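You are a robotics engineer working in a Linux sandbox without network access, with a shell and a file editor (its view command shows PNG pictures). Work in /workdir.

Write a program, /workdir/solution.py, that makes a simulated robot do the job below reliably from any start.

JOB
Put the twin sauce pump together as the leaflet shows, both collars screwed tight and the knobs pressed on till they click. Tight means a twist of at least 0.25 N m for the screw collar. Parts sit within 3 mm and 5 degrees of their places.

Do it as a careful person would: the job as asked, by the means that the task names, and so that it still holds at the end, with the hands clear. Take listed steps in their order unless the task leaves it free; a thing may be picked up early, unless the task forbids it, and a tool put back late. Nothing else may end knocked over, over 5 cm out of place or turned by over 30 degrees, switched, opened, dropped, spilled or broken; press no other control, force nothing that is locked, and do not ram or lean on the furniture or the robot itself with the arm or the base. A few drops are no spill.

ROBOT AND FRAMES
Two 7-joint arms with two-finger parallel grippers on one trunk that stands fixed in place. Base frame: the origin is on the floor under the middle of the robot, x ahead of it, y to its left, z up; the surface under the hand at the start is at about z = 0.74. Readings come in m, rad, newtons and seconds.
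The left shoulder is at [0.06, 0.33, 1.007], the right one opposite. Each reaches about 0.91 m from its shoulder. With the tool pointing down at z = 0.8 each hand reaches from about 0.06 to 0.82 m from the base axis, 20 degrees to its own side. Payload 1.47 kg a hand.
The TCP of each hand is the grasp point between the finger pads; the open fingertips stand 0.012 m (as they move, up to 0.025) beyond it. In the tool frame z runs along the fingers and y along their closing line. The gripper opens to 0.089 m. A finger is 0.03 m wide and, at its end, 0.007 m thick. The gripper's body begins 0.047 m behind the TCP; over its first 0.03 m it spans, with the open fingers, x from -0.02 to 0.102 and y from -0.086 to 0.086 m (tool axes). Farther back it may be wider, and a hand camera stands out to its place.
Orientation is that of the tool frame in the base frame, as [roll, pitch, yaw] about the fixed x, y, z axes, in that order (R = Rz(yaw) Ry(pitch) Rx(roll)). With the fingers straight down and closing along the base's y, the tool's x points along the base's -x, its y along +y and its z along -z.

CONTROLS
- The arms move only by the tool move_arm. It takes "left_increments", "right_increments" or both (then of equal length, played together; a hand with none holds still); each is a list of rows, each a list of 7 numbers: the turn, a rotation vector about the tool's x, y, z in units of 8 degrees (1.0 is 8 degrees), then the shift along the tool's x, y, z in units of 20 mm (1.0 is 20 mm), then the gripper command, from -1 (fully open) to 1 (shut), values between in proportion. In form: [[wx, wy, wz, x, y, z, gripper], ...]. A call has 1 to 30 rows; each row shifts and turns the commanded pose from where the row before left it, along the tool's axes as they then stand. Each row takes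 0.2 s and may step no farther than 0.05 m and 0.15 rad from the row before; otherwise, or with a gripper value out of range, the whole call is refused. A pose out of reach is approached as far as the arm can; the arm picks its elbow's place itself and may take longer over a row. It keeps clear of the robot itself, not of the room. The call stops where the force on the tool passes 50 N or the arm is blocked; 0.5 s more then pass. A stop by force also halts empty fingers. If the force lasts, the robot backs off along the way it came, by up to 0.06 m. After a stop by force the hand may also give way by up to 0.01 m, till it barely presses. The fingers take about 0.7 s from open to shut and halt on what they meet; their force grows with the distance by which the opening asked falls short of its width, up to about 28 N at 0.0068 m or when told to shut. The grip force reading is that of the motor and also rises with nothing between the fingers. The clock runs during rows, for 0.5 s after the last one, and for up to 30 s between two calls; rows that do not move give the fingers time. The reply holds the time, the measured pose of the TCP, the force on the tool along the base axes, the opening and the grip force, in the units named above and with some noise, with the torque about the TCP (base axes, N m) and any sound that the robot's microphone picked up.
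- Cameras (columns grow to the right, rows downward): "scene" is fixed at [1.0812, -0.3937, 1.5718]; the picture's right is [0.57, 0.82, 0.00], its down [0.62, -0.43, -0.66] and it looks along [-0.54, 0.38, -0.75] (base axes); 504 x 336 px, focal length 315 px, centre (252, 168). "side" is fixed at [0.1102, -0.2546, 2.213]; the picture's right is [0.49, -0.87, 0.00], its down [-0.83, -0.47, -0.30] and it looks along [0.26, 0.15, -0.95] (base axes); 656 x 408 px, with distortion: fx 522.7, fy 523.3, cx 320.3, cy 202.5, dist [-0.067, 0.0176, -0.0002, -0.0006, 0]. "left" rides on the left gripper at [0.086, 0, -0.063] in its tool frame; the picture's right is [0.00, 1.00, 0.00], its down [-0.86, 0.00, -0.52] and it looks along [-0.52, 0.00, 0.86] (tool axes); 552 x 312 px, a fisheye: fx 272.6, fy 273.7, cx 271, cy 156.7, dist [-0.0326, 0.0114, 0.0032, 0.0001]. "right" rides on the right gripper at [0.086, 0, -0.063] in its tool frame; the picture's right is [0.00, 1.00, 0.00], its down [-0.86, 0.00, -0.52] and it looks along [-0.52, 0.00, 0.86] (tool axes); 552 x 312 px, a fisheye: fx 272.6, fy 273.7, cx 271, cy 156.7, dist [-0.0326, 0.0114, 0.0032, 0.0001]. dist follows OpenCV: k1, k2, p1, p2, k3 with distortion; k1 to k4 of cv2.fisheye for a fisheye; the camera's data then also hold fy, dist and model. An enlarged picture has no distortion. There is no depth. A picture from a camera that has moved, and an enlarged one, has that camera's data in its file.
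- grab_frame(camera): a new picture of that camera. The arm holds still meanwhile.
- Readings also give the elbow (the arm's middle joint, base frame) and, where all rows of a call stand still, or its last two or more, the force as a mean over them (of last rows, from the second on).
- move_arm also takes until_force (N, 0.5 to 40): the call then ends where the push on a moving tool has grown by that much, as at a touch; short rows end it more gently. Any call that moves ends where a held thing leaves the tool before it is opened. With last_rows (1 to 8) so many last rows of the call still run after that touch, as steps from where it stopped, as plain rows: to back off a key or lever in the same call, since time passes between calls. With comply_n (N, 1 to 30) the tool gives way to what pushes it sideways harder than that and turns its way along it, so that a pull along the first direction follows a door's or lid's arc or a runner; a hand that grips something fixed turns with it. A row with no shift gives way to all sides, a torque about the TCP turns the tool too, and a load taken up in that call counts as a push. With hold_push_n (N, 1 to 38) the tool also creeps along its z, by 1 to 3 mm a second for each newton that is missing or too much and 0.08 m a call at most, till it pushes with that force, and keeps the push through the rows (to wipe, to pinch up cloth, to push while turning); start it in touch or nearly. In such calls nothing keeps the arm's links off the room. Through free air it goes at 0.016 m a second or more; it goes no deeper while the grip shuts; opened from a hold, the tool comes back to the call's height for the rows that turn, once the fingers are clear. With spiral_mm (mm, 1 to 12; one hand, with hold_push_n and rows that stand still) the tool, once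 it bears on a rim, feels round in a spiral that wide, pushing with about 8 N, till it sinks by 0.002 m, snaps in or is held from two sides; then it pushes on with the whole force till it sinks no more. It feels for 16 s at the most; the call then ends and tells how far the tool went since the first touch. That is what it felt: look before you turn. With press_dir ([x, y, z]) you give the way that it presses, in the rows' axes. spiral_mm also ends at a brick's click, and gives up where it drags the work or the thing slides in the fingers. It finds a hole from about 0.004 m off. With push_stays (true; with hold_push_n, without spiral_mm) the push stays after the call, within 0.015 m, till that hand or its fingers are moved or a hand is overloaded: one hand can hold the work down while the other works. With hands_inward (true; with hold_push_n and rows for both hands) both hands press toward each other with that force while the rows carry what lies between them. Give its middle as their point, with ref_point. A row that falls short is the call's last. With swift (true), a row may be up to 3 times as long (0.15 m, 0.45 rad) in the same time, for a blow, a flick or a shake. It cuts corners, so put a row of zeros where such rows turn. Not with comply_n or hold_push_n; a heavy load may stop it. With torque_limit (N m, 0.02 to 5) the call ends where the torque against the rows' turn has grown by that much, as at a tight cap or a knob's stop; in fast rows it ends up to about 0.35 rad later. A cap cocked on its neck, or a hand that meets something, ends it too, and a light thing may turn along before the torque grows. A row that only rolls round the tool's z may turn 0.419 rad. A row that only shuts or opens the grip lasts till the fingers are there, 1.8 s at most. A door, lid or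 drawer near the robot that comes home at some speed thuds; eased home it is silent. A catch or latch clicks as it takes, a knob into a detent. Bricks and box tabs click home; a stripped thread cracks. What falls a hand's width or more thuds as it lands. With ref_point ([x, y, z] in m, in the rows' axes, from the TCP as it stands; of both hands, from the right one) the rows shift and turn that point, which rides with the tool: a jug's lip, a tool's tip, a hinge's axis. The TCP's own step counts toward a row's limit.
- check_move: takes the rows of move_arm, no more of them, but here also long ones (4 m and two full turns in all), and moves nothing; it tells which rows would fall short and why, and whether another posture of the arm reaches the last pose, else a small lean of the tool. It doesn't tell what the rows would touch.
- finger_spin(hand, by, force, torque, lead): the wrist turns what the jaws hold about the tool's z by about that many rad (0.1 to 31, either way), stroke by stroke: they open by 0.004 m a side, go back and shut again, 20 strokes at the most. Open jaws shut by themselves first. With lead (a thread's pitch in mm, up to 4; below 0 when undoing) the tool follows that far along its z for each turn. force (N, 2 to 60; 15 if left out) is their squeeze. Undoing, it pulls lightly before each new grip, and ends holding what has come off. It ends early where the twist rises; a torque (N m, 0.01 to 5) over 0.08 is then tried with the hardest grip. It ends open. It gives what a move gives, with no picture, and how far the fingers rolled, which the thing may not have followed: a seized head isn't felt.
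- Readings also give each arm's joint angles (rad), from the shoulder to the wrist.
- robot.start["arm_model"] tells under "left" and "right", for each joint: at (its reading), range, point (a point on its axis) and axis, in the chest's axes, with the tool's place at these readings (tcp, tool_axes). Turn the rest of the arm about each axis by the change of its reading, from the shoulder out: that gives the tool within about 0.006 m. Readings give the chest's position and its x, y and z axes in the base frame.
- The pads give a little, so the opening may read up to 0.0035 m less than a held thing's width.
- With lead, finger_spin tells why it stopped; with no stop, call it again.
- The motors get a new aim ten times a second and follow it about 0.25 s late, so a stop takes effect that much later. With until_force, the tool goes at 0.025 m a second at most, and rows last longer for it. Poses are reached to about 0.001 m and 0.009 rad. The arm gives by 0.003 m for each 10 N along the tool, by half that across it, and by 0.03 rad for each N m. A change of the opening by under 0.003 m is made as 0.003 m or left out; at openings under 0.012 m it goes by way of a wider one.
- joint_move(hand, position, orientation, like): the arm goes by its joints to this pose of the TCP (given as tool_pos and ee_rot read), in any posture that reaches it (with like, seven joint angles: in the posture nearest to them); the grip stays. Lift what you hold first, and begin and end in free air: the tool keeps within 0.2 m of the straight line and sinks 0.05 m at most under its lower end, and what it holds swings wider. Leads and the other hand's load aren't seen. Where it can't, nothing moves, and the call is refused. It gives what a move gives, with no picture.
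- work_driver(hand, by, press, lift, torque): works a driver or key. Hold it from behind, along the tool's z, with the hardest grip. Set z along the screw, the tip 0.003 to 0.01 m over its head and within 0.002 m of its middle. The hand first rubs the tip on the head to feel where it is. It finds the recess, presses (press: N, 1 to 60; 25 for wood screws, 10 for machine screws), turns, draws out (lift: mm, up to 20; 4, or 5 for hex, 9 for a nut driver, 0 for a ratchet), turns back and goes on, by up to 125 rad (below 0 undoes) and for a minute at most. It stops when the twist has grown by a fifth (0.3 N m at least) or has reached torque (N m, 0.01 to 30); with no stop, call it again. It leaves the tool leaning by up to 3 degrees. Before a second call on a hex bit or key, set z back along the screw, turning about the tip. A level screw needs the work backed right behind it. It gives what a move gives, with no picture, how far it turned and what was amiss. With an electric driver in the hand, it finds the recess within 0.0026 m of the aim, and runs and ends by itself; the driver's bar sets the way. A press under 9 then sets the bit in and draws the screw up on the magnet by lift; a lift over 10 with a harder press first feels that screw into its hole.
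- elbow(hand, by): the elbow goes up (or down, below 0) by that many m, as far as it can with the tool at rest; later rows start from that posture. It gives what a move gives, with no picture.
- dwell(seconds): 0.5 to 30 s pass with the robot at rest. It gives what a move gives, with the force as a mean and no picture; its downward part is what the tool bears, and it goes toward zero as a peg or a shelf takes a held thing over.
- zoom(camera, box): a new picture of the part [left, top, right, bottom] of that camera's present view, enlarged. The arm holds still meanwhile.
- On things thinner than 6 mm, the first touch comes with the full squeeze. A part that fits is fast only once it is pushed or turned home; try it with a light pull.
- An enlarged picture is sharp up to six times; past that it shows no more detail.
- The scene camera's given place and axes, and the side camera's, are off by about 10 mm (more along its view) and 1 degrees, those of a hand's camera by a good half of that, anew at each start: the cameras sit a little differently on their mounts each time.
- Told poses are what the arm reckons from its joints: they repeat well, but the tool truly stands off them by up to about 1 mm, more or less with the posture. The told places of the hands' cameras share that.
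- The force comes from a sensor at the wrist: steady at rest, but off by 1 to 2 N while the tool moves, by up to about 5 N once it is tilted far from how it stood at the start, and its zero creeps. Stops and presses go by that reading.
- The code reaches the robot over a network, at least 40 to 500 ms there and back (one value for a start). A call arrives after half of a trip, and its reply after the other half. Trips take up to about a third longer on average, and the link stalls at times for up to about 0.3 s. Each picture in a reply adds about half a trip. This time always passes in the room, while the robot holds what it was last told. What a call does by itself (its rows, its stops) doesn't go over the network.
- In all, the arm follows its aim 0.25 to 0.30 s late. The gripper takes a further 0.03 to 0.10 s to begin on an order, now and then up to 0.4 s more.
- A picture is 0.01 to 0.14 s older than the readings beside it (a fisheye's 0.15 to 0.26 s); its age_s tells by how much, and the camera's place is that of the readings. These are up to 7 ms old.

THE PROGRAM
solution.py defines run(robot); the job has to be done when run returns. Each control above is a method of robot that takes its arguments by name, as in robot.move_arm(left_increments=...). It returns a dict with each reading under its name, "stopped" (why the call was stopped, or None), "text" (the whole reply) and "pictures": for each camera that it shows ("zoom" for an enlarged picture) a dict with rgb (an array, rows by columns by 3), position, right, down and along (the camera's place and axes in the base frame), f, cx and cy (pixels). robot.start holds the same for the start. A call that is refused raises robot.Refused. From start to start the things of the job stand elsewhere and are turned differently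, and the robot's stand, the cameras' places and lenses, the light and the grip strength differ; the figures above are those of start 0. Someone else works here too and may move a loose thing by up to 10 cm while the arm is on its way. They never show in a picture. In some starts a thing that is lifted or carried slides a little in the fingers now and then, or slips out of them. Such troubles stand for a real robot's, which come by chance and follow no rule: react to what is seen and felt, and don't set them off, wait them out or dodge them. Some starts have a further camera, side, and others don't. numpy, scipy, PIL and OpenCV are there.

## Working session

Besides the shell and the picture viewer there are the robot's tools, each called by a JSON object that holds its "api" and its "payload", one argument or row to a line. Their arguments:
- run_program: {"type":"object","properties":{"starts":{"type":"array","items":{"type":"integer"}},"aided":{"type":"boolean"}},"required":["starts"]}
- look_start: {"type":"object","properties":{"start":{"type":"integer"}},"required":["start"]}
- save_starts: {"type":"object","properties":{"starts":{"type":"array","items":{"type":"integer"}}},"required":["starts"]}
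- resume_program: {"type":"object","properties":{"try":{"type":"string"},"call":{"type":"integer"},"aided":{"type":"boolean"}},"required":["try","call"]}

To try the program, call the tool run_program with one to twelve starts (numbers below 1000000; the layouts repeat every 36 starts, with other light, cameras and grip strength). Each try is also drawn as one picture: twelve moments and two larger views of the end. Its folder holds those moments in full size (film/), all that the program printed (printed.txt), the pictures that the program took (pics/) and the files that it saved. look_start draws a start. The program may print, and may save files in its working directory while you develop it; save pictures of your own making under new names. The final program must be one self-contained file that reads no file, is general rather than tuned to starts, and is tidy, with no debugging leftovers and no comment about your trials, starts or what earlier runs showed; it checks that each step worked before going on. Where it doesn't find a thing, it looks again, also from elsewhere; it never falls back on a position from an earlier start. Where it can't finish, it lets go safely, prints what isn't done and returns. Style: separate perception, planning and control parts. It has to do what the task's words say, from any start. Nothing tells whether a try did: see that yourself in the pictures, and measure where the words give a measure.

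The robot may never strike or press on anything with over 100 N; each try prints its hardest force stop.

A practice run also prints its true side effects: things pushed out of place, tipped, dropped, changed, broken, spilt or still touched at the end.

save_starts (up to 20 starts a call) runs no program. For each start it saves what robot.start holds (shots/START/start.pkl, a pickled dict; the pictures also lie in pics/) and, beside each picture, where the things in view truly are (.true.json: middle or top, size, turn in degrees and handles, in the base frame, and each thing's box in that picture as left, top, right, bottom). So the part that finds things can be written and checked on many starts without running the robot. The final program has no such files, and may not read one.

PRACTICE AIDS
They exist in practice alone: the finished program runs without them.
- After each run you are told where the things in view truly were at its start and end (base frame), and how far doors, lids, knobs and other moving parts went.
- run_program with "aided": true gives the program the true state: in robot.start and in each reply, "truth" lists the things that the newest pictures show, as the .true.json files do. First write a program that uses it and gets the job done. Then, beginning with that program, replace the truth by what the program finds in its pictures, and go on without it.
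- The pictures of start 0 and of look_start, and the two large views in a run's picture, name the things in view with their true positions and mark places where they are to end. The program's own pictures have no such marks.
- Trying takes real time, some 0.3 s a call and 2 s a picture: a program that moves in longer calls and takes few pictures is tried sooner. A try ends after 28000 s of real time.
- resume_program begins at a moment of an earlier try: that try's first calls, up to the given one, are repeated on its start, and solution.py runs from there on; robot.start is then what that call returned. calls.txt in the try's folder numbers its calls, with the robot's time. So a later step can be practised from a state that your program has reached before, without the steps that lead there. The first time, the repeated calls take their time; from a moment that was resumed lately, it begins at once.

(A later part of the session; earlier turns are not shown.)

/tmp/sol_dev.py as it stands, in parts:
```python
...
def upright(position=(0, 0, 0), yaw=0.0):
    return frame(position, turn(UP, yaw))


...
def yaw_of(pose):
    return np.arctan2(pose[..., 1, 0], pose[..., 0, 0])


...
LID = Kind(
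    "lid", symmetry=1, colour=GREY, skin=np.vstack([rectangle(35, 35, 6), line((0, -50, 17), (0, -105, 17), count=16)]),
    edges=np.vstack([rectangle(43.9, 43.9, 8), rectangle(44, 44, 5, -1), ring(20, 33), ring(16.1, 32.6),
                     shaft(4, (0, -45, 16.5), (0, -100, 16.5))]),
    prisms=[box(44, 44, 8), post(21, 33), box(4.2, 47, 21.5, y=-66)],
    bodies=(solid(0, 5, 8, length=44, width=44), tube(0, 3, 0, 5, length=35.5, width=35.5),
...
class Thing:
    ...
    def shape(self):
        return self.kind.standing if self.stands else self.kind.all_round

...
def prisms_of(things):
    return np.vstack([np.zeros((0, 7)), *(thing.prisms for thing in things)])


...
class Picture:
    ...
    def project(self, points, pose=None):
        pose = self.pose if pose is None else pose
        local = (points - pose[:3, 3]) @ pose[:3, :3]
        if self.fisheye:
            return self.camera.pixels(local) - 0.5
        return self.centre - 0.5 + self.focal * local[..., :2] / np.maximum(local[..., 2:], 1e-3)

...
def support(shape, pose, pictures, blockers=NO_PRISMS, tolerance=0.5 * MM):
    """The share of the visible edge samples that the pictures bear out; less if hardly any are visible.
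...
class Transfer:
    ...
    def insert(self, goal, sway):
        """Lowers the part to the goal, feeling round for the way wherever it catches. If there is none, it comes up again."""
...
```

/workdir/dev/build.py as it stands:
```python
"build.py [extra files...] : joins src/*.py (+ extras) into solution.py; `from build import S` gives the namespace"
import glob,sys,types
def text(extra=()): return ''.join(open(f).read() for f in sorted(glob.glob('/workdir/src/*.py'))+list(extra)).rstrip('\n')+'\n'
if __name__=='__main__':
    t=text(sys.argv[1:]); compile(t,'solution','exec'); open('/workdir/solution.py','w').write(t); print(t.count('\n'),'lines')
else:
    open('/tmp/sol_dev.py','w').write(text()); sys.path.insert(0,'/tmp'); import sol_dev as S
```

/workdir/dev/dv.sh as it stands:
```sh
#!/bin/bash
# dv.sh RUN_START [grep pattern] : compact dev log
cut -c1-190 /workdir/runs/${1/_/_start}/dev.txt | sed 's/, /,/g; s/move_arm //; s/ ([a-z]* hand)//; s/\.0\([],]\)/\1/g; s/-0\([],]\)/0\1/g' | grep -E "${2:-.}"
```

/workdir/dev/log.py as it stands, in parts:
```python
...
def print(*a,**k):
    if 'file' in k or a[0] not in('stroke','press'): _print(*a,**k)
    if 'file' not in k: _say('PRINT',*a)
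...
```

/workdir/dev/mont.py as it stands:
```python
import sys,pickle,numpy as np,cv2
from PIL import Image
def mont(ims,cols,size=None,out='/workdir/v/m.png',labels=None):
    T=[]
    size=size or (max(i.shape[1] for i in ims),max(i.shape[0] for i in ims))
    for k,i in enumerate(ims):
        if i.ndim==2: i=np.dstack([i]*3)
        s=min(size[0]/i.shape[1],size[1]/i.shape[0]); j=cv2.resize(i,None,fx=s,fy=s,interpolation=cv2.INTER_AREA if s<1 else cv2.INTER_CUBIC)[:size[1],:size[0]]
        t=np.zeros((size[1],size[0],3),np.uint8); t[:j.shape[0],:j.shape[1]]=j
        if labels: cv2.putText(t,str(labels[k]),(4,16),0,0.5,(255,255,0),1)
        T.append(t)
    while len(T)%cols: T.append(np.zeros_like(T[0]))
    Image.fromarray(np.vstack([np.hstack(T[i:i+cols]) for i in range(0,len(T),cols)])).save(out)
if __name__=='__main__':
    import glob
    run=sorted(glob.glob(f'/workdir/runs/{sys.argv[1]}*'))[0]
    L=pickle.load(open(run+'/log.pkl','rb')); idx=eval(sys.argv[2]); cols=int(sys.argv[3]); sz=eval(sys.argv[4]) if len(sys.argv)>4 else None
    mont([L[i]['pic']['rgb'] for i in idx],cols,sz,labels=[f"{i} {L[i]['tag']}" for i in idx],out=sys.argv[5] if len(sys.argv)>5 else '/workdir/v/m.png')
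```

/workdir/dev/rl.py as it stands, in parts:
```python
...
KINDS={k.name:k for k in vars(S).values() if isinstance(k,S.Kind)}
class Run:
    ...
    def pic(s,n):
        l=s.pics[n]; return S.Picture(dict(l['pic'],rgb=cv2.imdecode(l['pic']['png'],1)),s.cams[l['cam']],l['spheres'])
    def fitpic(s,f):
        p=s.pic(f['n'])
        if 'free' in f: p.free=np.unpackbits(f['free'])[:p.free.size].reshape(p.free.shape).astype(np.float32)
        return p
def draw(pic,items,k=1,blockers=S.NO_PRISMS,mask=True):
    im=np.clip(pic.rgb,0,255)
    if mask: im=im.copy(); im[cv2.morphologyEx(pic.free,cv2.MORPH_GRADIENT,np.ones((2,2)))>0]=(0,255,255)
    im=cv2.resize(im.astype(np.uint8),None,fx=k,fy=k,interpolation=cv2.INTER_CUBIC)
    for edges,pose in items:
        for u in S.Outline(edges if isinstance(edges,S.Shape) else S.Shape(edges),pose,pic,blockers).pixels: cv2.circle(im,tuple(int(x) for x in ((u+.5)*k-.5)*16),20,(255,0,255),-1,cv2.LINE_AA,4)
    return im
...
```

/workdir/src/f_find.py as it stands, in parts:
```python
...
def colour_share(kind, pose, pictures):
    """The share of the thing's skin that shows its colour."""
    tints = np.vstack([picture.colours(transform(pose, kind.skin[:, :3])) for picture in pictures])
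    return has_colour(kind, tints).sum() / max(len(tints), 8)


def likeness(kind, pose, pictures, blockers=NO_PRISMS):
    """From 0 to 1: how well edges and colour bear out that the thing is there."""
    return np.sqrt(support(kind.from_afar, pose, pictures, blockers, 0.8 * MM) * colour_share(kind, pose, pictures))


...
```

{"api": "run_program", "payload": {
  "starts": [21,23,24,25,26,27,28,29,30,31,32,33],
  "aided": true
}}

```text
start 21: the program ran to its end; ended at 1222 s after 546 calls; force stops 0; side effects: none; picture: runs/026_start21/film.png
truly, at the start (base frame, m): pump stand middle [0.609, -0.078, 0.762], turned -93.0 degrees; drip tray middle [0.436, -0.096, 0.749], turned -78.0 degrees; red tub middle [0.67, -0.292, 0.787], turned -90.0 degrees; spout lid middle [0.648, 0.298, 0.756], turned -97.0 degrees; pump barrel middle [0.498, 0.223, 0.794], turned 109.0 degrees; valve ball middle [0.427, 0.069, 0.768], turned -87.0 degrees; spring middle [0.454, 0.283, 0.758], turned -123.0 degrees; plunger middle [0.648, 0.393, 0.777], turned -91.0 degrees; brown tub middle [0.641, 0.158, 0.787], turned 88.0 degrees; spout lid middle [0.85, -0.389, 0.756], turned 94.0 degrees; pump barrel middle [0.623, -0.386, 0.794], turned 95.0 degrees; valve ball middle [0.502, -0.314, 0.768], turned -106.0 degrees; spring middle [0.466, -0.258, 0.758], turned 34.0 degrees; plunger middle [0.757, -0.282, 0.777], turned 26.0 degrees; screw collar middle [0.535, 0.133, 0.748], turned 173.0 degrees; push knob middle [0.733, 0.112, 0.749], turned -109.0 degrees
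truly, at the end (base frame, m): pump stand middle [0.609, -0.078, 0.762], turned -93.0 degrees; drip tray middle [0.545, -0.074, 0.761], turned 87.0 degrees; red tub middle [0.655, -0.02, 0.799], turned -94.0 degrees; spout lid middle [0.687, -0.023, 0.857], turned 86.0 degrees; pump barrel middle [0.655, -0.021, 0.823], turned 91.0 degrees; valve ball middle [0.655, -0.021, 0.812], turned 87.0 degrees; spring middle [0.656, -0.021, 0.839], turned -78.0 degrees; plunger middle [0.655, -0.02, 0.894], turned -155.0 degrees; brown tub middle [0.649, -0.14, 0.799], turned 176.0 degrees; spout lid middle [0.615, -0.138, 0.857], turned -94.0 degrees; pump barrel middle [0.648, -0.139, 0.823], turned 46.0 degrees; valve ball middle [0.648, -0.14, 0.812], turned -94.0 degrees; spring middle [0.649, -0.139, 0.839], turned -39.0 degrees; plunger middle [0.647, -0.139, 0.894], turned 65.0 degrees; screw collar middle [0.655, -0.02, 0.871], turned 128.0 degrees; push knob middle [0.655, -0.02, 0.932], turned 179.0 degrees
Trouble: joint_move was refused: it found no way there; nothing moved
The pump is put together.

start 23: the program ran to its end; ended at 1033 s after 501 calls; force stops 0; side effects: none; picture: runs/026_start23/film.png
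truly, at the start (base frame, m): pump stand middle [0.569, -0.018, 0.762], turned -88.0 degrees; drip tray middle [0.384, -0.025, 0.749], turned -83.0 degrees; red tub middle [0.604, -0.263, 0.787], turned -89.0 degrees; spout lid middle [0.641, 0.397, 0.756], turned -54.0 degrees; pump barrel middle [0.435, 0.285, 0.794], turned 179.0 degrees; valve ball middle [0.363, 0.156, 0.768], turned -86.0 degrees; spring middle [0.345, 0.439, 0.758], turned 70.0 degrees; plunger middle [0.498, 0.285, 0.777], turned -11.0 degrees; brown tub middle [0.586, 0.186, 0.787], turned -127.0 degrees; spout lid middle [0.698, -0.407, 0.756], turned 98.0 degrees; pump barrel middle [0.36, -0.372, 0.794], turned 143.0 degrees; valve ball middle [0.434, -0.188, 0.768], turned -90.0 degrees; spring middle [0.529, -0.47, 0.758], turned -11.0 degrees; plunger middle [0.345, -0.256, 0.777], turned 60.0 degrees; screw collar middle [0.467, 0.206, 0.748], turned 11.0 degrees; push knob middle [0.459, 0.357, 0.749], turned -171.0 degrees
truly, at the end (base frame, m): pump stand middle [0.569, -0.018, 0.762], turned -88.0 degrees; drip tray middle [0.505, -0.02, 0.761], turned 92.0 degrees; red tub middle [0.61, 0.043, 0.799], turned 0.0 degrees; spout lid middle [0.581, -0.078, 0.857], turned -90.0 degrees; pump barrel middle [0.609, 0.042, 0.823], turned 124.0 degrees; valve ball middle [0.615, -0.077, 0.812], turned 90.0 degrees; spring middle [0.608, 0.042, 0.839], turned 10.0 degrees; plunger middle [0.609, 0.042, 0.894], turned -61.0 degrees; brown tub middle [0.614, -0.077, 0.799], turned -90.0 degrees; spout lid middle [0.577, 0.042, 0.857], turned -90.0 degrees; pump barrel middle [0.614, -0.077, 0.823], turned 87.0 degrees; valve ball middle [0.609, 0.042, 0.812], turned -90.0 degrees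; spring middle [0.615, -0.078, 0.839], turned -63.0 degrees; plunger middle [0.614, -0.078, 0.894], turned -10.0 degrees; screw collar middle [0.61, 0.043, 0.871], turned -39.0 degrees; push knob middle [0.609, 0.042, 0.932], turned 130.0 degrees
The pump is put together.

start 24: the program ran to its end; ended at 1067 s after 535 calls; force stops 0; side effects: none; picture: runs/026_start24/film.png
truly, at the start (base frame, m): pump stand middle [0.643, -0.037, 0.762], turned -89.0 degrees; drip tray middle [0.449, -0.073, 0.749], turned 95.0 degrees; red tub middle [0.7, -0.313, 0.787], turned 61.0 degrees; spout lid middle [0.639, 0.285, 0.756], turned -88.0 degrees; pump barrel middle [0.592, 0.385, 0.794], turned 102.0 degrees; valve ball middle [0.46, 0.125, 0.768], turned -81.0 degrees; spring middle [0.761, 0.3, 0.758], turned -67.0 degrees; plunger middle [0.459, 0.418, 0.777], turned -174.0 degrees; brown tub middle [0.667, 0.16, 0.787], turned 84.0 degrees; spout lid middle [0.744, -0.498, 0.756], turned -23.0 degrees; pump barrel middle [0.605, -0.258, 0.794], turned 176.0 degrees; valve ball middle [0.416, -0.288, 0.768], turned -87.0 degrees; spring middle [0.478, -0.317, 0.758], turned 159.0 degrees; plunger middle [0.493, -0.401, 0.777], turned 69.0 degrees; screw collar middle [0.568, 0.172, 0.748], turned 59.0 degrees; push knob middle [0.486, 0.342, 0.749], turned 178.0 degrees
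truly, at the end (base frame, m): pump stand middle [0.643, -0.037, 0.762], turned -89.0 degrees; drip tray middle [0.58, -0.037, 0.761], turned -89.0 degrees; red tub middle [0.685, 0.023, 0.799], turned 179.0 degrees; spout lid middle [0.652, 0.025, 0.857], turned -91.0 degrees; pump barrel middle [0.685, 0.024, 0.823], turned -23.0 degrees; valve ball middle [0.684, -0.096, 0.812], turned 89.0 degrees; spring middle [0.686, 0.025, 0.839], turned -129.0 degrees; plunger middle [0.685, 0.025, 0.894], turned 105.0 degrees; brown tub middle [0.685, -0.096, 0.799], turned 1.0 degrees; spout lid middle [0.652, -0.096, 0.857], turned -91.0 degrees; pump barrel middle [0.685, -0.096, 0.823], turned 68.0 degrees; valve ball middle [0.685, 0.025, 0.812], turned -50.0 degrees; spring middle [0.685, -0.096, 0.839], turned 109.0 degrees; plunger middle [0.684, -0.096, 0.894], turned 8.0 degrees; screw collar middle [0.685, 0.024, 0.871], turned -22.0 degrees; push knob middle [0.685, 0.025, 0.932], turned 90.0 degrees
Trouble: the lid is not where it was
The pump is put together.

start 25: the program ran to its end; ended at 1152 s after 580 calls; force stops 0; side effects: none; picture: runs/026_start25/film.png
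truly, at the start (base frame, m): pump stand middle [0.516, -0.033, 0.762], turned -94.0 degrees; drip tray middle [0.329, -0.014, 0.749], turned 103.0 degrees; red tub middle [0.612, -0.261, 0.787], turned 92.0 degrees; spout lid middle [0.684, 0.355, 0.756], turned 15.0 degrees; pump barrel middle [0.286, 0.346, 0.794], turned -153.0 degrees; valve ball middle [0.335, 0.161, 0.768], turned -90.0 degrees; spring middle [0.507, 0.29, 0.758], turned 140.0 degrees; plunger middle [0.353, 0.408, 0.777], turned -92.0 degrees; brown tub middle [0.602, 0.177, 0.787], turned 24.0 degrees; spout lid middle [0.469, -0.446, 0.756], turned -118.0 degrees; pump barrel middle [0.322, -0.31, 0.799], turned -87.0 degrees; valve ball middle [0.312, -0.153, 0.768], turned -87.0 degrees; spring middle [0.693, -0.389, 0.758], turned -117.0 degrees; plunger middle [0.529, -0.213, 0.777], turned -46.0 degrees; screw collar middle [0.494, 0.155, 0.748], turned -69.0 degrees; push knob middle [0.414, 0.302, 0.749], turned -177.0 degrees
truly, at the end (base frame, m): pump stand middle [0.516, -0.033, 0.762], turned -94.0 degrees; drip tray middle [0.453, -0.027, 0.761], turned -94.0 degrees; red tub middle [0.563, 0.024, 0.799], turned -96.0 degrees; spout lid middle [0.522, -0.093, 0.857], turned -96.0 degrees; pump barrel middle [0.554, -0.096, 0.823], turned 63.0 degrees; valve ball middle [0.555, -0.096, 0.812], turned 84.0 degrees; spring middle [0.563, 0.025, 0.839], turned 84.0 degrees; plunger middle [0.563, 0.024, 0.894], turned -158.0 degrees; brown tub middle [0.555, -0.096, 0.799], turned 86.0 degrees; spout lid middle [0.53, 0.027, 0.857], turned -95.0 degrees; pump barrel middle [0.563, 0.023, 0.823], turned 119.0 degrees; valve ball middle [0.562, 0.023, 0.812], turned 84.0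 degrees; spring middle [0.555, -0.096, 0.839], turned -27.0 degrees; plunger middle [0.554, -0.096, 0.894], turned -120.0 degrees; screw collar middle [0.563, 0.023, 0.871], turned -116.0 degrees; push knob middle [0.563, 0.024, 0.932], turned 119.0 degrees
Trouble: a free move was stopped: stopped in row 7 (right hand): the held thing left the tool; the commanded pose is now the measured one
Trouble: a free move was stopped: stopped in row 5 (right hand): the held thing left the tool; the commanded pose is now the measured one
The pump is put together.

start 26: the program ran to its end; ended at 1145 s after 530 calls; force stops 0; side effects: none; picture: runs/026_start26/film.png
truly, at the start (base frame, m): pump stand middle [0.583, -0.087, 0.762], turned -88.0 degrees; drip tray middle [0.383, -0.065, 0.749], turned 94.0 degrees; red tub middle [0.666, -0.296, 0.787], turned 60.0 degrees; spout lid middle [0.573, 0.285, 0.756], turned -89.0 degrees; pump barrel middle [0.457, 0.26, 0.794], turned 107.0 degrees; valve ball middle [0.381, 0.108, 0.768], turned -85.0 degrees; spring middle [0.57, 0.182, 0.758], turned -34.0 degrees; plunger middle [0.559, 0.113, 0.777], turned -61.0 degrees; brown tub middle [0.697, 0.153, 0.787], turned 103.0 degrees; spout lid middle [0.678, -0.473, 0.756], turned 20.0 degrees; pump barrel middle [0.548, -0.516, 0.794], turned -63.0 degrees; valve ball middle [0.38, -0.274, 0.768], turned -89.0 degrees; spring middle [0.383, -0.515, 0.758], turned 93.0 degrees; plunger middle [0.398, -0.213, 0.777], turned 47.0 degrees; screw collar middle [0.462, 0.086, 0.748], turned -88.0 degrees; push knob middle [0.438, 0.331, 0.749], turned -117.0 degrees
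truly, at the end (base frame, m): pump stand middle [0.583, -0.087, 0.762], turned -88.0 degrees; drip tray middle [0.519, -0.09, 0.761], turned -88.0 degrees; red tub middle [0.624, -0.026, 0.799], turned -178.0 degrees; spout lid middle [0.591, -0.026, 0.857], turned -89.0 degrees; pump barrel middle [0.624, -0.026, 0.823], turned -46.0 degrees; valve ball middle [0.624, -0.026, 0.812], turned 92.0 degrees; spring middle [0.624, -0.026, 0.839], turned -137.0 degrees; plunger middle [0.628, -0.147, 0.894], turned -153.0 degrees; brown tub middle [0.628, -0.145, 0.799], turned 1.0 degrees; spout lid middle [0.595, -0.146, 0.857], turned -90.0 degrees; pump barrel middle [0.628, -0.146, 0.823], turned -102.0 degrees; valve ball middle [0.628, -0.146, 0.812], turned -91.0 degrees; spring middle [0.628, -0.147, 0.839], turned 6.0 degrees; plunger middle [0.624, -0.026, 0.894], turned -32.0 degrees; screw collar middle [0.624, -0.026, 0.871], turned 172.0 degrees; push knob middle [0.624, -0.026, 0.932], turned 86.0 degrees
Trouble: the brown tub is not where it was
The pump is put together.

start 27: the program ran to its end; ended at 1682 s after 834 calls; force stops 0; side effects: none; picture: runs/026_start27/film.png
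truly, at the start (base frame, m): pump stand middle [0.626, -0.006, 0.762], turned 7.0 degrees; drip tray middle [0.424, -0.083, 0.749], turned -77.0 degrees; red tub middle [0.663, -0.286, 0.787], turned 34.0 degrees; spout lid middle [0.569, 0.368, 0.756], turned -173.0 degrees; pump barrel middle [0.41, 0.252, 0.794], turned 13.0 degrees; valve ball middle [0.448, 0.101, 0.768], turned -87.0 degrees; spring middle [0.473, 0.36, 0.758], turned -7.0 degrees; plunger middle [0.447, 0.403, 0.777], turned -137.0 degrees; brown tub middle [0.67, 0.223, 0.787], turned -9.0 degrees; spout lid middle [0.637, -0.422, 0.756], turned -90.0 degrees; pump barrel middle [0.497, -0.363, 0.794], turned -12.0 degrees; valve ball middle [0.47, -0.273, 0.768], turned -96.0 degrees; spring middle [0.668, -0.57, 0.758], turned 18.0 degrees; plunger middle [0.523, -0.529, 0.777], turned 137.0 degrees; screw collar middle [0.778, 0.257, 0.748], turned -98.0 degrees; push knob middle [0.54, 0.174, 0.749], turned 30.0 degrees
truly, at the end (base frame, m): pump stand middle [0.626, -0.006, 0.762], turned 7.0 degrees; drip tray middle [0.634, -0.069, 0.761], turned 7.0 degrees; red tub middle [0.562, 0.029, 0.799], turned 5.0 degrees; spout lid middle [0.683, 0.01, 0.857], turned 4.0 degrees; pump barrel middle [0.68, 0.042, 0.823], turned -117.0 degrees; valve ball middle [0.68, 0.043, 0.812], turned 4.0 degrees; spring middle [0.68, 0.042, 0.839], turned -99.0 degrees; plunger middle [0.679, 0.042, 0.894], turned -173.0 degrees; brown tub middle [0.681, 0.043, 0.799], turned 5.0 degrees; spout lid middle [0.565, -0.003, 0.857], turned 6.0 degrees; pump barrel middle [0.562, 0.029, 0.823], turned 33.0 degrees; spring middle [0.562, 0.03, 0.839], turned 84.0 degrees; plunger middle [0.561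, 0.03, 0.894], turned 140.0 degrees; screw collar middle [0.68, 0.043, 0.871], turned -123.0 degrees; push knob middle [0.561, 0.03, 0.932], turned 86.0 degrees; screw collar middle [0.562, 0.029, 0.871], turned -140.0 degrees
Trouble: a free move was stopped: stopped in row 6 (left hand): the held thing left the tool; the commanded pose is now the measured one
Trouble: the lid is not where it was
Trouble: joint_move was refused: it found no way there; nothing moved
Trouble: joint_move was refused: it found no way there; nothing moved
Trouble: joint_move was refused: it found no way there; nothing moved
Trouble: joint_move was refused: it found no way there; nothing moved
Trouble: a free move was stopped: stopped in row 9 (right hand): the held thing left the tool; the commanded pose is now the measured one
The pump is put together.

start 28: the program ran to its end; ended at 1014 s after 524 calls; force stops 0; side effects: none; picture: runs/026_start28/film.png
truly, at the start (base frame, m): pump stand middle [0.687, -0.074, 0.762], turned -94.0 degrees; drip tray middle [0.503, -0.027, 0.749], turned -104.0 degrees; red tub middle [0.71, -0.307, 0.787], turned 171.0 degrees; spout lid middle [0.613, 0.333, 0.756], turned -68.0 degrees; pump barrel middle [0.659, 0.216, 0.794], turned -73.0 degrees; valve ball middle [0.485, 0.111, 0.768], turned -90.0 degrees; spring middle [0.433, 0.167, 0.758], turned -115.0 degrees; plunger middle [0.441, 0.22, 0.777], turned 5.0 degrees; brown tub middle [0.702, 0.127, 0.787], turned -5.0 degrees; spout lid middle [0.512, -0.542, 0.756], turned 88.0 degrees; pump barrel middle [0.617, -0.312, 0.794], turned 51.0 degrees; valve ball middle [0.473, -0.291, 0.768], turned -95.0 degrees; spring middle [0.482, -0.203, 0.758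], turned 124.0 degrees; plunger middle [0.532, -0.234, 0.777], turned 6.0 degrees; screw collar middle [0.565, 0.179, 0.748], turned 15.0 degrees; push knob middle [0.769, 0.227, 0.749], turned -162.0 degrees
truly, at the end (base frame, m): pump stand middle [0.687, -0.074, 0.762], turned -94.0 degrees; drip tray middle [0.623, -0.07, 0.761], turned 86.0 degrees; red tub middle [0.733, -0.017, 0.799], turned -95.0 degrees; spout lid middle [0.7, -0.014, 0.857], turned -95.0 degrees; pump barrel middle [0.732, -0.016, 0.823], turned -175.0 degrees; valve ball middle [0.732, -0.016, 0.812], turned -171.0 degrees; spring middle [0.726, -0.137, 0.839], turned 123.0 degrees; plunger middle [0.732, -0.015, 0.894], turned -110.0 degrees; brown tub middle [0.725, -0.137, 0.799], turned -5.0 degrees; spout lid middle [0.693, -0.133, 0.857], turned -96.0 degrees; pump barrel middle [0.726, -0.137, 0.823], turned -36.0 degrees; valve ball middle [0.726, -0.137, 0.812], turned -137.0 degrees; spring middle [0.733, -0.015, 0.839], turned 2.0 degrees; plunger middle [0.725, -0.137, 0.894], turned -144.0 degrees; screw collar middle [0.726, -0.137, 0.871], turned -45.0 degrees; push knob middle [0.732, -0.015, 0.932], turned 146.0 degrees
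The pump is put together.

start 29: the program ran to its end; ended at 1086 s after 505 calls; force stops 0; side effects: none; picture: runs/026_start29/film.png
truly, at the start (base frame, m): pump stand middle [0.544, -0.04, 0.762], turned -94.0 degrees; drip tray middle [0.331, -0.028, 0.749], turned -86.0 degrees; red tub middle [0.562, -0.256, 0.787], turned -99.0 degrees; spout lid middle [0.569, 0.357, 0.756], turned 0.0 degrees; pump barrel middle [0.747, 0.264, 0.794], turned 120.0 degrees; valve ball middle [0.307, 0.127, 0.768], turned -91.0 degrees; spring middle [0.474, 0.432, 0.758], turned 21.0 degrees; plunger middle [0.444, 0.24, 0.777], turned 129.0 degrees; brown tub middle [0.583, 0.182, 0.787], turned 49.0 degrees; spout lid middle [0.508, -0.471, 0.756], turned -44.0 degrees; pump barrel middle [0.379, -0.44, 0.794], turned -142.0 degrees; valve ball middle [0.367, -0.166, 0.768], turned -91.0 degrees; spring middle [0.295, -0.199, 0.758], turned -46.0 degrees; plunger middle [0.483, -0.298, 0.777], turned -163.0 degrees; screw collar middle [0.428, 0.174, 0.748], turned -103.0 degrees; push knob middle [0.389, 0.34, 0.749], turned 152.0 degrees
truly, at the end (base frame, m): pump stand middle [0.544, -0.04, 0.762], turned -94.0 degrees; drip tray middle [0.48, -0.036, 0.761], turned 86.0 degrees; red tub middle [0.591, 0.017, 0.799], turned -6.0 degrees; spout lid middle [0.551, -0.1, 0.857], turned -95.0 degrees; pump barrel middle [0.591, 0.016, 0.823], turned -165.0 degrees; valve ball middle [0.584, -0.102, 0.812], turned 93.0 degrees; spring middle [0.584, -0.102, 0.839], turned -39.0 degrees; plunger middle [0.591, 0.016, 0.894], turned 73.0 degrees; brown tub middle [0.583, -0.103, 0.799], turned 86.0 degrees; spout lid middle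 [0.559, 0.019, 0.857], turned -95.0 degrees; pump barrel middle [0.584, -0.103, 0.823], turned 172.0 degrees; valve ball middle [0.591, 0.016, 0.812], turned -109.0 degrees; spring middle [0.592, 0.016, 0.839], turned -130.0 degrees; plunger middle [0.583, -0.103, 0.894], turned 131.0 degrees; screw collar middle [0.591, 0.016, 0.871], turned 152.0 degrees; push knob middle [0.591, 0.016, 0.932], turned 88.0 degrees
The pump is put together.

start 30: the program ran to its end; ended at 877 s after 322 calls; force stops 0; side effects: none; picture: runs/026_start30/film.png
truly, at the start (base frame, m): pump stand middle [0.597, 0.044, 0.762], turned -91.0 degrees; drip tray middle [0.427, 0.014, 0.749], turned -83.0 degrees; red tub middle [0.608, -0.165, 0.787], turned -68.0 degrees; spout lid middle [0.702, 0.456, 0.756], turned 59.0 degrees; pump barrel middle [0.563, 0.334, 0.794], turned -130.0 degrees; valve ball middle [0.441, 0.242, 0.768], turned -87.0 degrees; spring middle [0.375, 0.321, 0.758], turned 11.0 degrees; plunger middle [0.382, 0.156, 0.777], turned -163.0 degrees; brown tub middle [0.694, 0.301, 0.787], turned -2.0 degrees; spout lid middle [0.831, -0.371, 0.756], turned 53.0 degrees; pump barrel middle [0.475, -0.411, 0.794], turned 123.0 degrees; valve ball middle [0.435, -0.165, 0.768], turned -90.0 degrees; spring middle [0.679, -0.289, 0.758], turned 30.0 degrees; plunger middle [0.641, -0.415, 0.777], turned -138.0 degrees; screw collar middle [0.518, 0.226, 0.748], turned -160.0 degrees; push knob middle [0.605, 0.252, 0.749], turned -161.0 degrees
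truly, at the end (base frame, m): pump stand middle [0.597, 0.044, 0.762], turned -91.0 degrees; drip tray middle [0.534, 0.045, 0.761], turned 89.0 degrees; red tub middle [0.641, 0.103, 0.799], turned 179.0 degrees; spout lid middle [0.608, 0.104, 0.857], turned -91.0 degrees; pump barrel middle [0.563, 0.334, 0.794], turned -130.0 degrees; valve ball middle [0.441, 0.242, 0.768], turned -87.0 degrees; spring middle [0.375, 0.321, 0.758], turned 11.0 degrees; plunger middle [0.382, 0.156, 0.777], turned -163.0 degrees; brown tub middle [0.639, -0.017, 0.799], turned -1.0 degrees; spout lid middle [0.831, -0.371, 0.756], turned 53.0 degrees; pump barrel middle [0.475, -0.411, 0.794], turned 123.0 degrees; valve ball middle [0.435, -0.165, 0.768], turned -90.0 degrees; spring middle [0.679, -0.289, 0.758], turned 30.0 degrees; plunger middle [0.641, -0.415, 0.777], turned -138.0 degrees; screw collar middle [0.518, 0.226, 0.748], turned -160.0 degrees; push knob middle [0.605, 0.252, 0.749], turned -161.0 degrees
Trouble: the brown tub is not where it was
Trouble: there is no way to bring the lid to its place
Trouble: there is no way to bring the lid to its place
Trouble: there is no way to bring the lid to its place
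Giving up: there is no way to bring the lid to its place
Not done, still to be fitted: lid, barrel, barrel, ball, ball, spring, spring, plunger, plunger, collar, collar, knob, knob

start 31: the program ran to its end; ended at 1265 s after 548 calls; force stops 0; side effects: none; picture: runs/026_start31/film.png
truly, at the start (base frame, m): pump stand middle [0.625, 0.069, 0.762], turned -172.0 degrees; drip tray middle [0.422, 0.104, 0.749], turned 85.0 degrees; red tub middle [0.682, -0.119, 0.787], turned -84.0 degrees; spout lid middle [0.591, 0.459, 0.756], turned 99.0 degrees; pump barrel middle [0.406, 0.471, 0.794], turned 32.0 degrees; valve ball middle [0.435, 0.261, 0.768], turned -90.0 degrees; spring middle [0.479, 0.424, 0.758], turned -104.0 degrees; plunger middle [0.467, 0.524, 0.777], turned -163.0 degrees; brown tub middle [0.668, 0.293, 0.787], turned -93.0 degrees; spout lid middle [0.801, -0.311, 0.756], turned 5.0 degrees; pump barrel middle [0.497, -0.121, 0.794], turned -25.0 degrees; valve ball middle [0.43, -0.139, 0.768], turned -92.0 degrees; spring middle [0.53, -0.252, 0.758], turned -98.0 degrees; plunger middle [0.393, -0.209, 0.777], turned -48.0 degrees; screw collar middle [0.563, 0.297, 0.748], turned 122.0 degrees; push knob middle [0.802, 0.404, 0.749], turned -24.0 degrees
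truly, at the end (base frame, m): pump stand middle [0.625, 0.069, 0.762], turned -172.0 degrees; drip tray middle [0.617, 0.132, 0.761], turned -172.0 degrees; red tub middle [0.691, 0.034, 0.799], turned -84.0 degrees; spout lid middle [0.687, 0.066, 0.857], turned -173.0 degrees; pump barrel middle [0.691, 0.034, 0.823], turned -131.0 degrees; valve ball middle [0.57, 0.02, 0.812], turned 7.0 degrees; spring middle [0.692, 0.034, 0.839], turned -113.0 degrees; plunger middle [0.69, 0.034, 0.894], turned 73.0 degrees; brown tub middle [0.572, 0.019, 0.799], turned 7.0 degrees; spout lid middle [0.568, 0.052, 0.857], turned -174.0 degrees; pump barrel middle [0.571, 0.02, 0.823], turned 158.0 degrees; valve ball middle [0.691, 0.034, 0.812], turned -172.0 degrees; spring middle [0.571, 0.02, 0.839], turned 127.0 degrees; plunger middle [0.57, 0.02, 0.894], turned 145.0 degrees; screw collar middle [0.691, 0.034, 0.871], turned 10.0 degrees; push knob middle [0.69, 0.034, 0.932], turned -68.0 degrees
Trouble: a free move was stopped: stopped in row 8 (right hand): the held thing left the tool; the commanded pose is now the measured one
The pump is put together.

start 32: the program ran to its end; ended at 1098 s after 520 calls; force stops 0; side effects: none; picture: runs/026_start32/film.png
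truly, at the start (base frame, m): pump stand middle [0.578, -0.062, 0.762], turned -92.0 degrees; drip tray middle [0.398, -0.061, 0.749], turned -77.0 degrees; red tub middle [0.655, -0.284, 0.787], turned 40.0 degrees; spout lid middle [0.694, 0.335, 0.756], turned 128.0 degrees; pump barrel middle [0.335, 0.177, 0.794], turned -97.0 degrees; valve ball middle [0.385, 0.111, 0.768], turned -90.0 degrees; spring middle [0.446, 0.371, 0.758], turned -39.0 degrees; plunger middle [0.551, 0.247, 0.777], turned -120.0 degrees; brown tub middle [0.7, 0.158, 0.787], turned -76.0 degrees; spout lid middle [0.619, -0.421, 0.756], turned 93.0 degrees; pump barrel middle [0.53, -0.529, 0.794], turned -30.0 degrees; valve ball middle [0.355, -0.265, 0.768], turned -80.0 degrees; spring middle [0.464, -0.366, 0.758], turned -170.0 degrees; plunger middle [0.429, -0.477, 0.777], turned 90.0 degrees; screw collar middle [0.465, 0.12, 0.748], turned 125.0 degrees; push knob middle [0.51, 0.372, 0.749], turned 10.0 degrees
truly, at the end (base frame, m): pump stand middle [0.578, -0.062, 0.762], turned -92.0 degrees; drip tray middle [0.515, -0.06, 0.761], turned 88.0 degrees; red tub middle [0.623, -0.003, 0.799], turned 177.0 degrees; spout lid middle [0.59, -0.002, 0.857], turned -93.0 degrees; pump barrel middle [0.623, -0.003, 0.823], turned 153.0 degrees; valve ball middle [0.621, -0.122, 0.812], turned 81.0 degrees; spring middle [0.623, -0.003, 0.839], turned -65.0 degrees; plunger middle [0.622, -0.003, 0.894], turned 146.0 degrees; brown tub middle [0.62, -0.123, 0.799], turned 178.0 degrees; spout lid middle [0.587, -0.121, 0.857], turned -93.0 degrees; pump barrel middle [0.62, -0.123, 0.823], turned -73.0 degrees; valve ball middle [0.623, -0.004, 0.812], turned 87.0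 degrees; spring middle [0.62, -0.122, 0.839], turned 132.0 degrees; plunger middle [0.62, -0.122, 0.894], turned 46.0 degrees; screw collar middle [0.623, -0.003, 0.871], turned 21.0 degrees; push knob middle [0.622, -0.003, 0.932], turned -11.0 degrees
The pump is put together.

start 33: the program ran to its end; ended at 1228 s after 592 calls; force stops 0; side effects: none; picture: runs/026_start33/film.png
truly, at the start (base frame, m): pump stand middle [0.645, -0.078, 0.762], turned -92.0 degrees; drip tray middle [0.413, -0.033, 0.749], turned -86.0 degrees; red tub middle [0.68, -0.304, 0.787], turned -88.0 degrees; spout lid middle [0.651, 0.322, 0.756], turned 169.0 degrees; pump barrel middle [0.441, 0.31, 0.794], turned -62.0 degrees; valve ball middle [0.444, 0.115, 0.768], turned -91.0 degrees; spring middle [0.519, 0.192, 0.758], turned 61.0 degrees; plunger middle [0.383, 0.142, 0.777], turned 171.0 degrees; brown tub middle [0.664, 0.128, 0.787], turned -53.0 degrees; spout lid middle [0.637, -0.422, 0.756], turned -90.0 degrees; pump barrel middle [0.579, -0.534, 0.794], turned 165.0 degrees; valve ball middle [0.451, -0.199, 0.768], turned -80.0 degrees; spring middle [0.485, 0.031, 0.758], turned 169.0 degrees; plunger middle [0.488, -0.459, 0.777], turned -153.0 degrees; screw collar middle [0.521, 0.124, 0.748], turned 95.0 degrees; push knob middle [0.516, 0.358, 0.749], turned 175.0 degrees
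truly, at the end (base frame, m): pump stand middle [0.645, -0.078, 0.762], turned -92.0 degrees; drip tray middle [0.581, -0.076, 0.761], turned 88.0 degrees; red tub middle [0.69, -0.02, 0.799], turned -3.0 degrees; spout lid middle [0.657, -0.018, 0.857], turned -94.0 degrees; pump barrel middle [0.69, -0.022, 0.823], turned 128.0 degrees; valve ball middle [0.686, -0.138, 0.812], turned 55.0 degrees; spring middle [0.69, -0.022, 0.839], turned -18.0 degrees; plunger middle [0.686, -0.139, 0.894], turned 126.0 degrees; brown tub middle [0.685, -0.14, 0.799], turned -93.0 degrees; spout lid middle [0.653, -0.137, 0.857], turned -94.0 degrees; pump barrel middle [0.686, -0.139, 0.823], turned 109.0 degrees; valve ball middle [0.69, -0.021, 0.812], turned -144.0 degrees; spring middle [0.686, -0.14, 0.839], turned 86.0 degrees; plunger middle [0.689, -0.021, 0.894], turned 146.0 degrees; screw collar middle [0.686, -0.14, 0.871], turned -19.0 degrees; push knob middle [0.689, -0.021, 0.932], turned 64.0 degrees
Trouble: joint_move was refused: it found no way there; nothing moved
Trouble: joint_move was refused: it found no way there; nothing moved
The pump is put together.
```

```bash
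cd /workdir/dev; ls ../runs/026_start21 ../runs/026_start21/film | head -40; ./dv.sh 026_21 "lid|Trouble|update" | cut -c1-170; cat ../src/f_find.py
```

```text
../runs/026_start21:
calls.txt
dev.txt
film
film.png
log.pkl
pics
printed.txt
solution.py

../runs/026_start21/film:
00_0s.png
01_37s.png
02_79s.png
03_119s.png
04_197s.png
05_280s.png
06_436s.png
07_603s.png
08_789s.png
09_925s.png
10_1085s.png
11_1222s.png
[76] update leaflet[796,-30] red tub[669,-292] brown tub[640,158] rack[502,-314] rack[426,69] drip tray[435,-96] lid[818,-391] lid[680,294] barrel[622,-386] barrel[498,22
[139] PLAN lid left w42 lean 10 cost 0.0/0.0 open 60/60 lift 0.14/0.05 clock 335.7
[146] confirm lid True d[0.4,-0.8,0] r[0,0,-0.1] sup 0.68
[153] held lid d[0.6,0,-1.1] r[0,-0.3,0] sup 0.74
[159] seated lid 1 d[-0.3,0,0.2] r[0.1,0.5,0.2] sup 0.61
[159] PLAN lid right w42 lean 20 cost 0.1/0.4 open 60/60 lift 0.14/0.05 clock 378.0
[167] confirm lid True d[-0.4,0.3,0] r[0,0,0.1] sup 0.67
[175] held lid d[0.6,-0.3,-0.2] r[0.1,-0.2,0.1] sup 0.85
[181] seated lid 1 d[0.2,0.1,-0.2] r[-0.3,0.1,-0.1] sup 0.68
[184] confirm lid True d[0,0.6,0] r[0,0,-0.1] sup 0.59
[204] confirm lid True d[0.3,0.4,0] r[0,0,-0.1] sup 0.71
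[301] PRINT Trouble: joint_move was refused: it found no way there; nothing moved
[321] update leaflet[796,-30] rack[502,-314] rack[427,69] collar[584,-297] collar[535,133] knob[733,112] knob[722,-401] plunger[648,393] plunger[756,-282] spring[454,282]
[403] confirm lid True d[-0.3,-0.1,0] r[0,0,0] sup 0.71
[448] confirm lid True d[-0.1,-0.3,0] r[0,0,0.1] sup 0.80
# ======================================================================================
# Perception: finding things on the table
# ======================================================================================

LIKE_FROM_AFAR = 0.55
RACK_PLACES = {BALL: [(0, 0, 20.2)], SPRING: [(50, 0, 5)], PLUNGER: [(100, 0, 5)], BARREL: [(157.2, 0, 5)]}


def has_colour(kind, tints):
    tolerance = 0.11 + 0.4 * np.hypot(*np.subtract(kind.colour[:2], GREY[:2]))
    right = np.linalg.norm(tints[..., :2] - kind.colour[:2], axis=-1) < tolerance
    return right & (tints[..., 2] > kind.colour[2]) & (tints[..., 2] < kind.colour[3])


def colour_share(kind, pose, pictures):
    """The share of the thing's skin that shows its colour."""
    tints = np.vstack([picture.colours(transform(pose, kind.skin[:, :3])) for picture in pictures])
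    return has_colour(kind, tints).sum() / max(len(tints), 8)


def likeness(kind, pose, pictures, blockers=NO_PRISMS):
    """From 0 to 1: how well edges and colour bear out that the thing is there."""
    return np.sqrt(support(kind.from_afar, pose, pictures, blockers, 0.8 * MM) * colour_share(kind, pose, pictures))


class TableMap:
    """Pictures laid flat over the table at any height; edges at that height coincide in all of them."""
    CELL = 3 * MM

    def __init__(self, pictures, bounds, height):
        self.pictures, self.bounds, self.height = pictures, bounds, height
        self.corner = bounds[0] - 0.03
        self.shape = tuple(((bounds[1] - bounds[0] + 0.06) / self.CELL).astype(int))
        cells = np.moveaxis(np.indices(self.shape), 0, -1)
        self.points = np.dstack([self.corner + cells * self.CELL, np.full(self.shape, height)])
        self.levels = {}

    def level(self, z):
        """The pictures' mean edge field at a height over the table; x runs down the rows, y along them."""
        if z not in self.levels:
            size, total, count = (2 * self.shape[1], 2 * self.shape[0]), 0, 0
            plane = np.array([[0, 0.5, -0.25], [0.5, 0, -0.25], [0, 0, 0]]) * self.CELL
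            for picture in self.pictures:
                lens = np.c_[picture.focal * np.eye(3, 2), (*(picture.centre - 0.5), 1)]
                warp = lens @ picture.pose[:3, :3].T @ (plane + np.outer((*self.corner, self.height + z) - picture.eye, UP))
                rgb, free = (cv2.warpPerspective(image, warp, size, flags=cv2.INTER_LINEAR | cv2.WARP_INVERSE_MAP)
                             for image in (picture.rgb, picture.free))
                free = cv2.erode(free, np.ones((5, 5)))[..., None]
                total, count = total + edge_field(rgb, 0.8) * free, count + free
            mean = cv2.GaussianBlur(total / (count + 0.5), (0, 0), 0.8)
            self.levels[z] = cv2.resize(mean, self.shape[::-1], interpolation=cv2.INTER_AREA)
        return self.levels[z]

    def scores(self, kind, yaw):
        """For each cell: how well the level edges of a thing standing there at this yaw are borne out."""
        edges = kind.edges[(np.abs(kind.edges[:, 5]) < 0.01) & (kind.edges[:, 2] > 1 * MM)]
        edges = edges[::len(edges) // 60 + 1]
        normals = np.cross(UP, edges[:, 3:6]) @ turn(UP, yaw).T
        offsets = (edges[:, :3] @ turn(UP, yaw).T + edges[:, 9:] * normals)[:, :2] / self.CELL
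        total = np.zeros(self.shape + (2,), np.float32)
        for offset, z, direction in zip(np.round(offsets).astype(int), edges[:, 2], doubled(normals[:, 1::-1])):
            target = tuple(slice(max(-o, 0), n - max(o, 0)) for o, n in zip(offset, self.shape))
            source = tuple(slice(max(o, 0), n - max(-o, 0)) for o, n in zip(offset, self.shape))
            total[target] += cv2.multiply(self.level(round(z / (2 * MM)) * 2 * MM)[source], (*direction, 0, 0))
        return total.sum(2) / len(edges)

    def candidates(self, kind, taken, count=30):
        """Likely poses for the kind, the best first, outside the prisms that are taken."""
        size = np.linalg.norm(kind.edges[:, :2], axis=1).mean()
        yaws = np.arange(0, 2 * np.pi / kind.symmetry, 1.3 * self.CELL / size) if kind.symmetry else [0.0]
        best, best_yaw = np.full(self.shape, -1.0), np.zeros(self.shape)
        for yaw in np.linspace(-0.3, 0.3, 25) if kind is LEAFLET else yaws:
            scores = self.scores(kind, yaw)
            best_yaw[scores > best], best = yaw, np.maximum(best, scores)
        off_table = ((self.points[..., :2] < self.bounds[0]) | (self.points[..., :2] > self.bounds[1])).any(2)
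        best[off_table | (prism_distance(taken, self.points) < 0)] = -1
        peaks = np.argwhere((best == cv2.dilate(best, np.ones((5, 5)))) & (best > 0.02))
        peaks = peaks[np.argsort(-best[tuple(peaks.T)])][:count]
        return [upright(self.points[tuple(peak)], best_yaw[tuple(peak)]) for peak in peaks]


def settle(kind, pose, pictures, blockers=NO_PRISMS, extent=3 * MM):
    """Fits a thing that stands upright at a known height near the pose."""
    swing = 1.5 * extent / np.linalg.norm(kind.edges[:, :2], axis=1).mean() if kind.symmetry else 0
    pose = search(kind.from_afar, pose, pictures, (extent, extent, 0, 0, 0, swing), extent / 4, blockers=blockers)
    return refine(kind.from_afar, pose, pictures, (extent, extent, 0, 0, 0, swing), 1.2 * MM, blockers=blockers)


def find(kind, table_map, known, count):
    """Up to count things of the kind that are not among the known ones."""
    pictures, blockers = table_map.pictures, prisms_of(known)
    racks = [thing for thing in known if thing.kind is RACK]
    poses = [rack.pose @ frame(np.multiply(place, MM)) for rack in racks for place in RACK_PLACES.get(kind, ())]
    poses += table_map.candidates(kind, blockers)
    rated = []
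    for pose in [pose for pose in poses if colour_share(kind, pose, pictures) > 0.3][:count + (12 if kind is SPRING else 6)]:
        pose = settle(kind, pose, pictures, blockers)
        rating = likeness(kind, pose, pictures, blockers)
        if rating > LIKE_FROM_AFAR:
            on_its_post = kind is BALL and pose[2, 3] > table_map.height + 3 * MM
            rated.append((rating + 0.25 * on_its_post, Thing(kind, pose)))
    found = []
    for _, thing in sorted(rated, key=lambda pair: -pair[0]):
        others = [other for other in known + found if other.kind is not RACK or kind is RACK]
        if prism_distance(prisms_of(others), thing.position[None] * (1, 1, 0))[0] > 5 * MM:
            found.append(thing)
    return found[:count]


def find_stand(picture, table):
    """The stand's rough pose, from one picture of a camera that is not calibrated yet; or None."""
    best, best_rating = None, 0.5
    poses = TableMap([picture], table, TABLE_HEIGHT).candidates(STAND, NO_PRISMS, 3)
    for pose in poses + [pose @ upright((0, 2 * 42.7 * MM, 0), np.pi) for pose in poses]:
        pose = search(STAND.standing, pose, [picture], (18 * MM, 18 * MM, 27 * MM, 0, 0, 3 * DEG), 4.5 * MM)
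        pose = refine(STAND.standing, pose, [picture], [5 * MM] * 3 + [1 * DEG] * 3, 4 * MM)
        rating = likeness(STAND, pose, [picture])
        if rating > best_rating:
            best, best_rating = upright((*pose[:2, 3], TABLE_HEIGHT), yaw_of(pose)), rating
    return best
```

```bash
cd /workdir/dev; export OMP_NUM_THREADS=1 OPENBLAS_NUM_THREADS=1; cat > /tmp/a.py <<'E'
import sys; sys.path.insert(0,'/workdir/dev')
from rl import *
R=Run('026_start21'); u=[l for l in R.log if 'things' in l][0]; P=[R.pic(n) for n in u['pics']]
pose=[p for a,p,_ in u['things'] if a=='lid' and p[1,3]>0][0]; print(np.degrees(S.yaw_of(pose)))
b=S.prisms_of([S.Thing(KINDS[a],p) for a,p,_ in u['things'] if a in('stand','leaflet','red tub','brown tub','rack','drip tray')])
for k in range(4):
    q=pose@S.upright(yaw=k*np.pi/2); print(k,S.support(S.LID.from_afar,q,P,b,.0008),S.colour_share(S.LID,q,P),S.likeness(S.LID,q,P,b))
ims=[]
for p in P:
    c=p.project(pose[None,:3,3])[0]; r=110
    if 0<c[0]<p.rgb.shape[1] and 0<c[1]<p.rgb.shape[0]:
        im=cv2.copyMakeBorder(draw(p,[(S.LID.edges,pose)],2),2*r,2*r,2*r,2*r,0); c=(c*2).astype(int); ims.append(im[c[1]:c[1]+4*r,c[0]:c[0]+4*r])
ims=ims[:5]+[draw(R.fitpic(f),[(S.LID.edges,f['pose'])],1) for f in R.fits if f['n'] in(146,153,159)]
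mont(ims,4,(390,390))
E
python3 /tmp/a.py
```

```text
83.19578388269936
0 0.5997612798599511 0.6261398176291794 0.6128086311341845
1 0.5903521750322593 0.6319018404907976 0.6107737927748949
2 0.6028937310012114 0.8376811594202899 0.7106565412295303
3 0.5907602273281297 0.5282051282051282 0.5586077171095521
```

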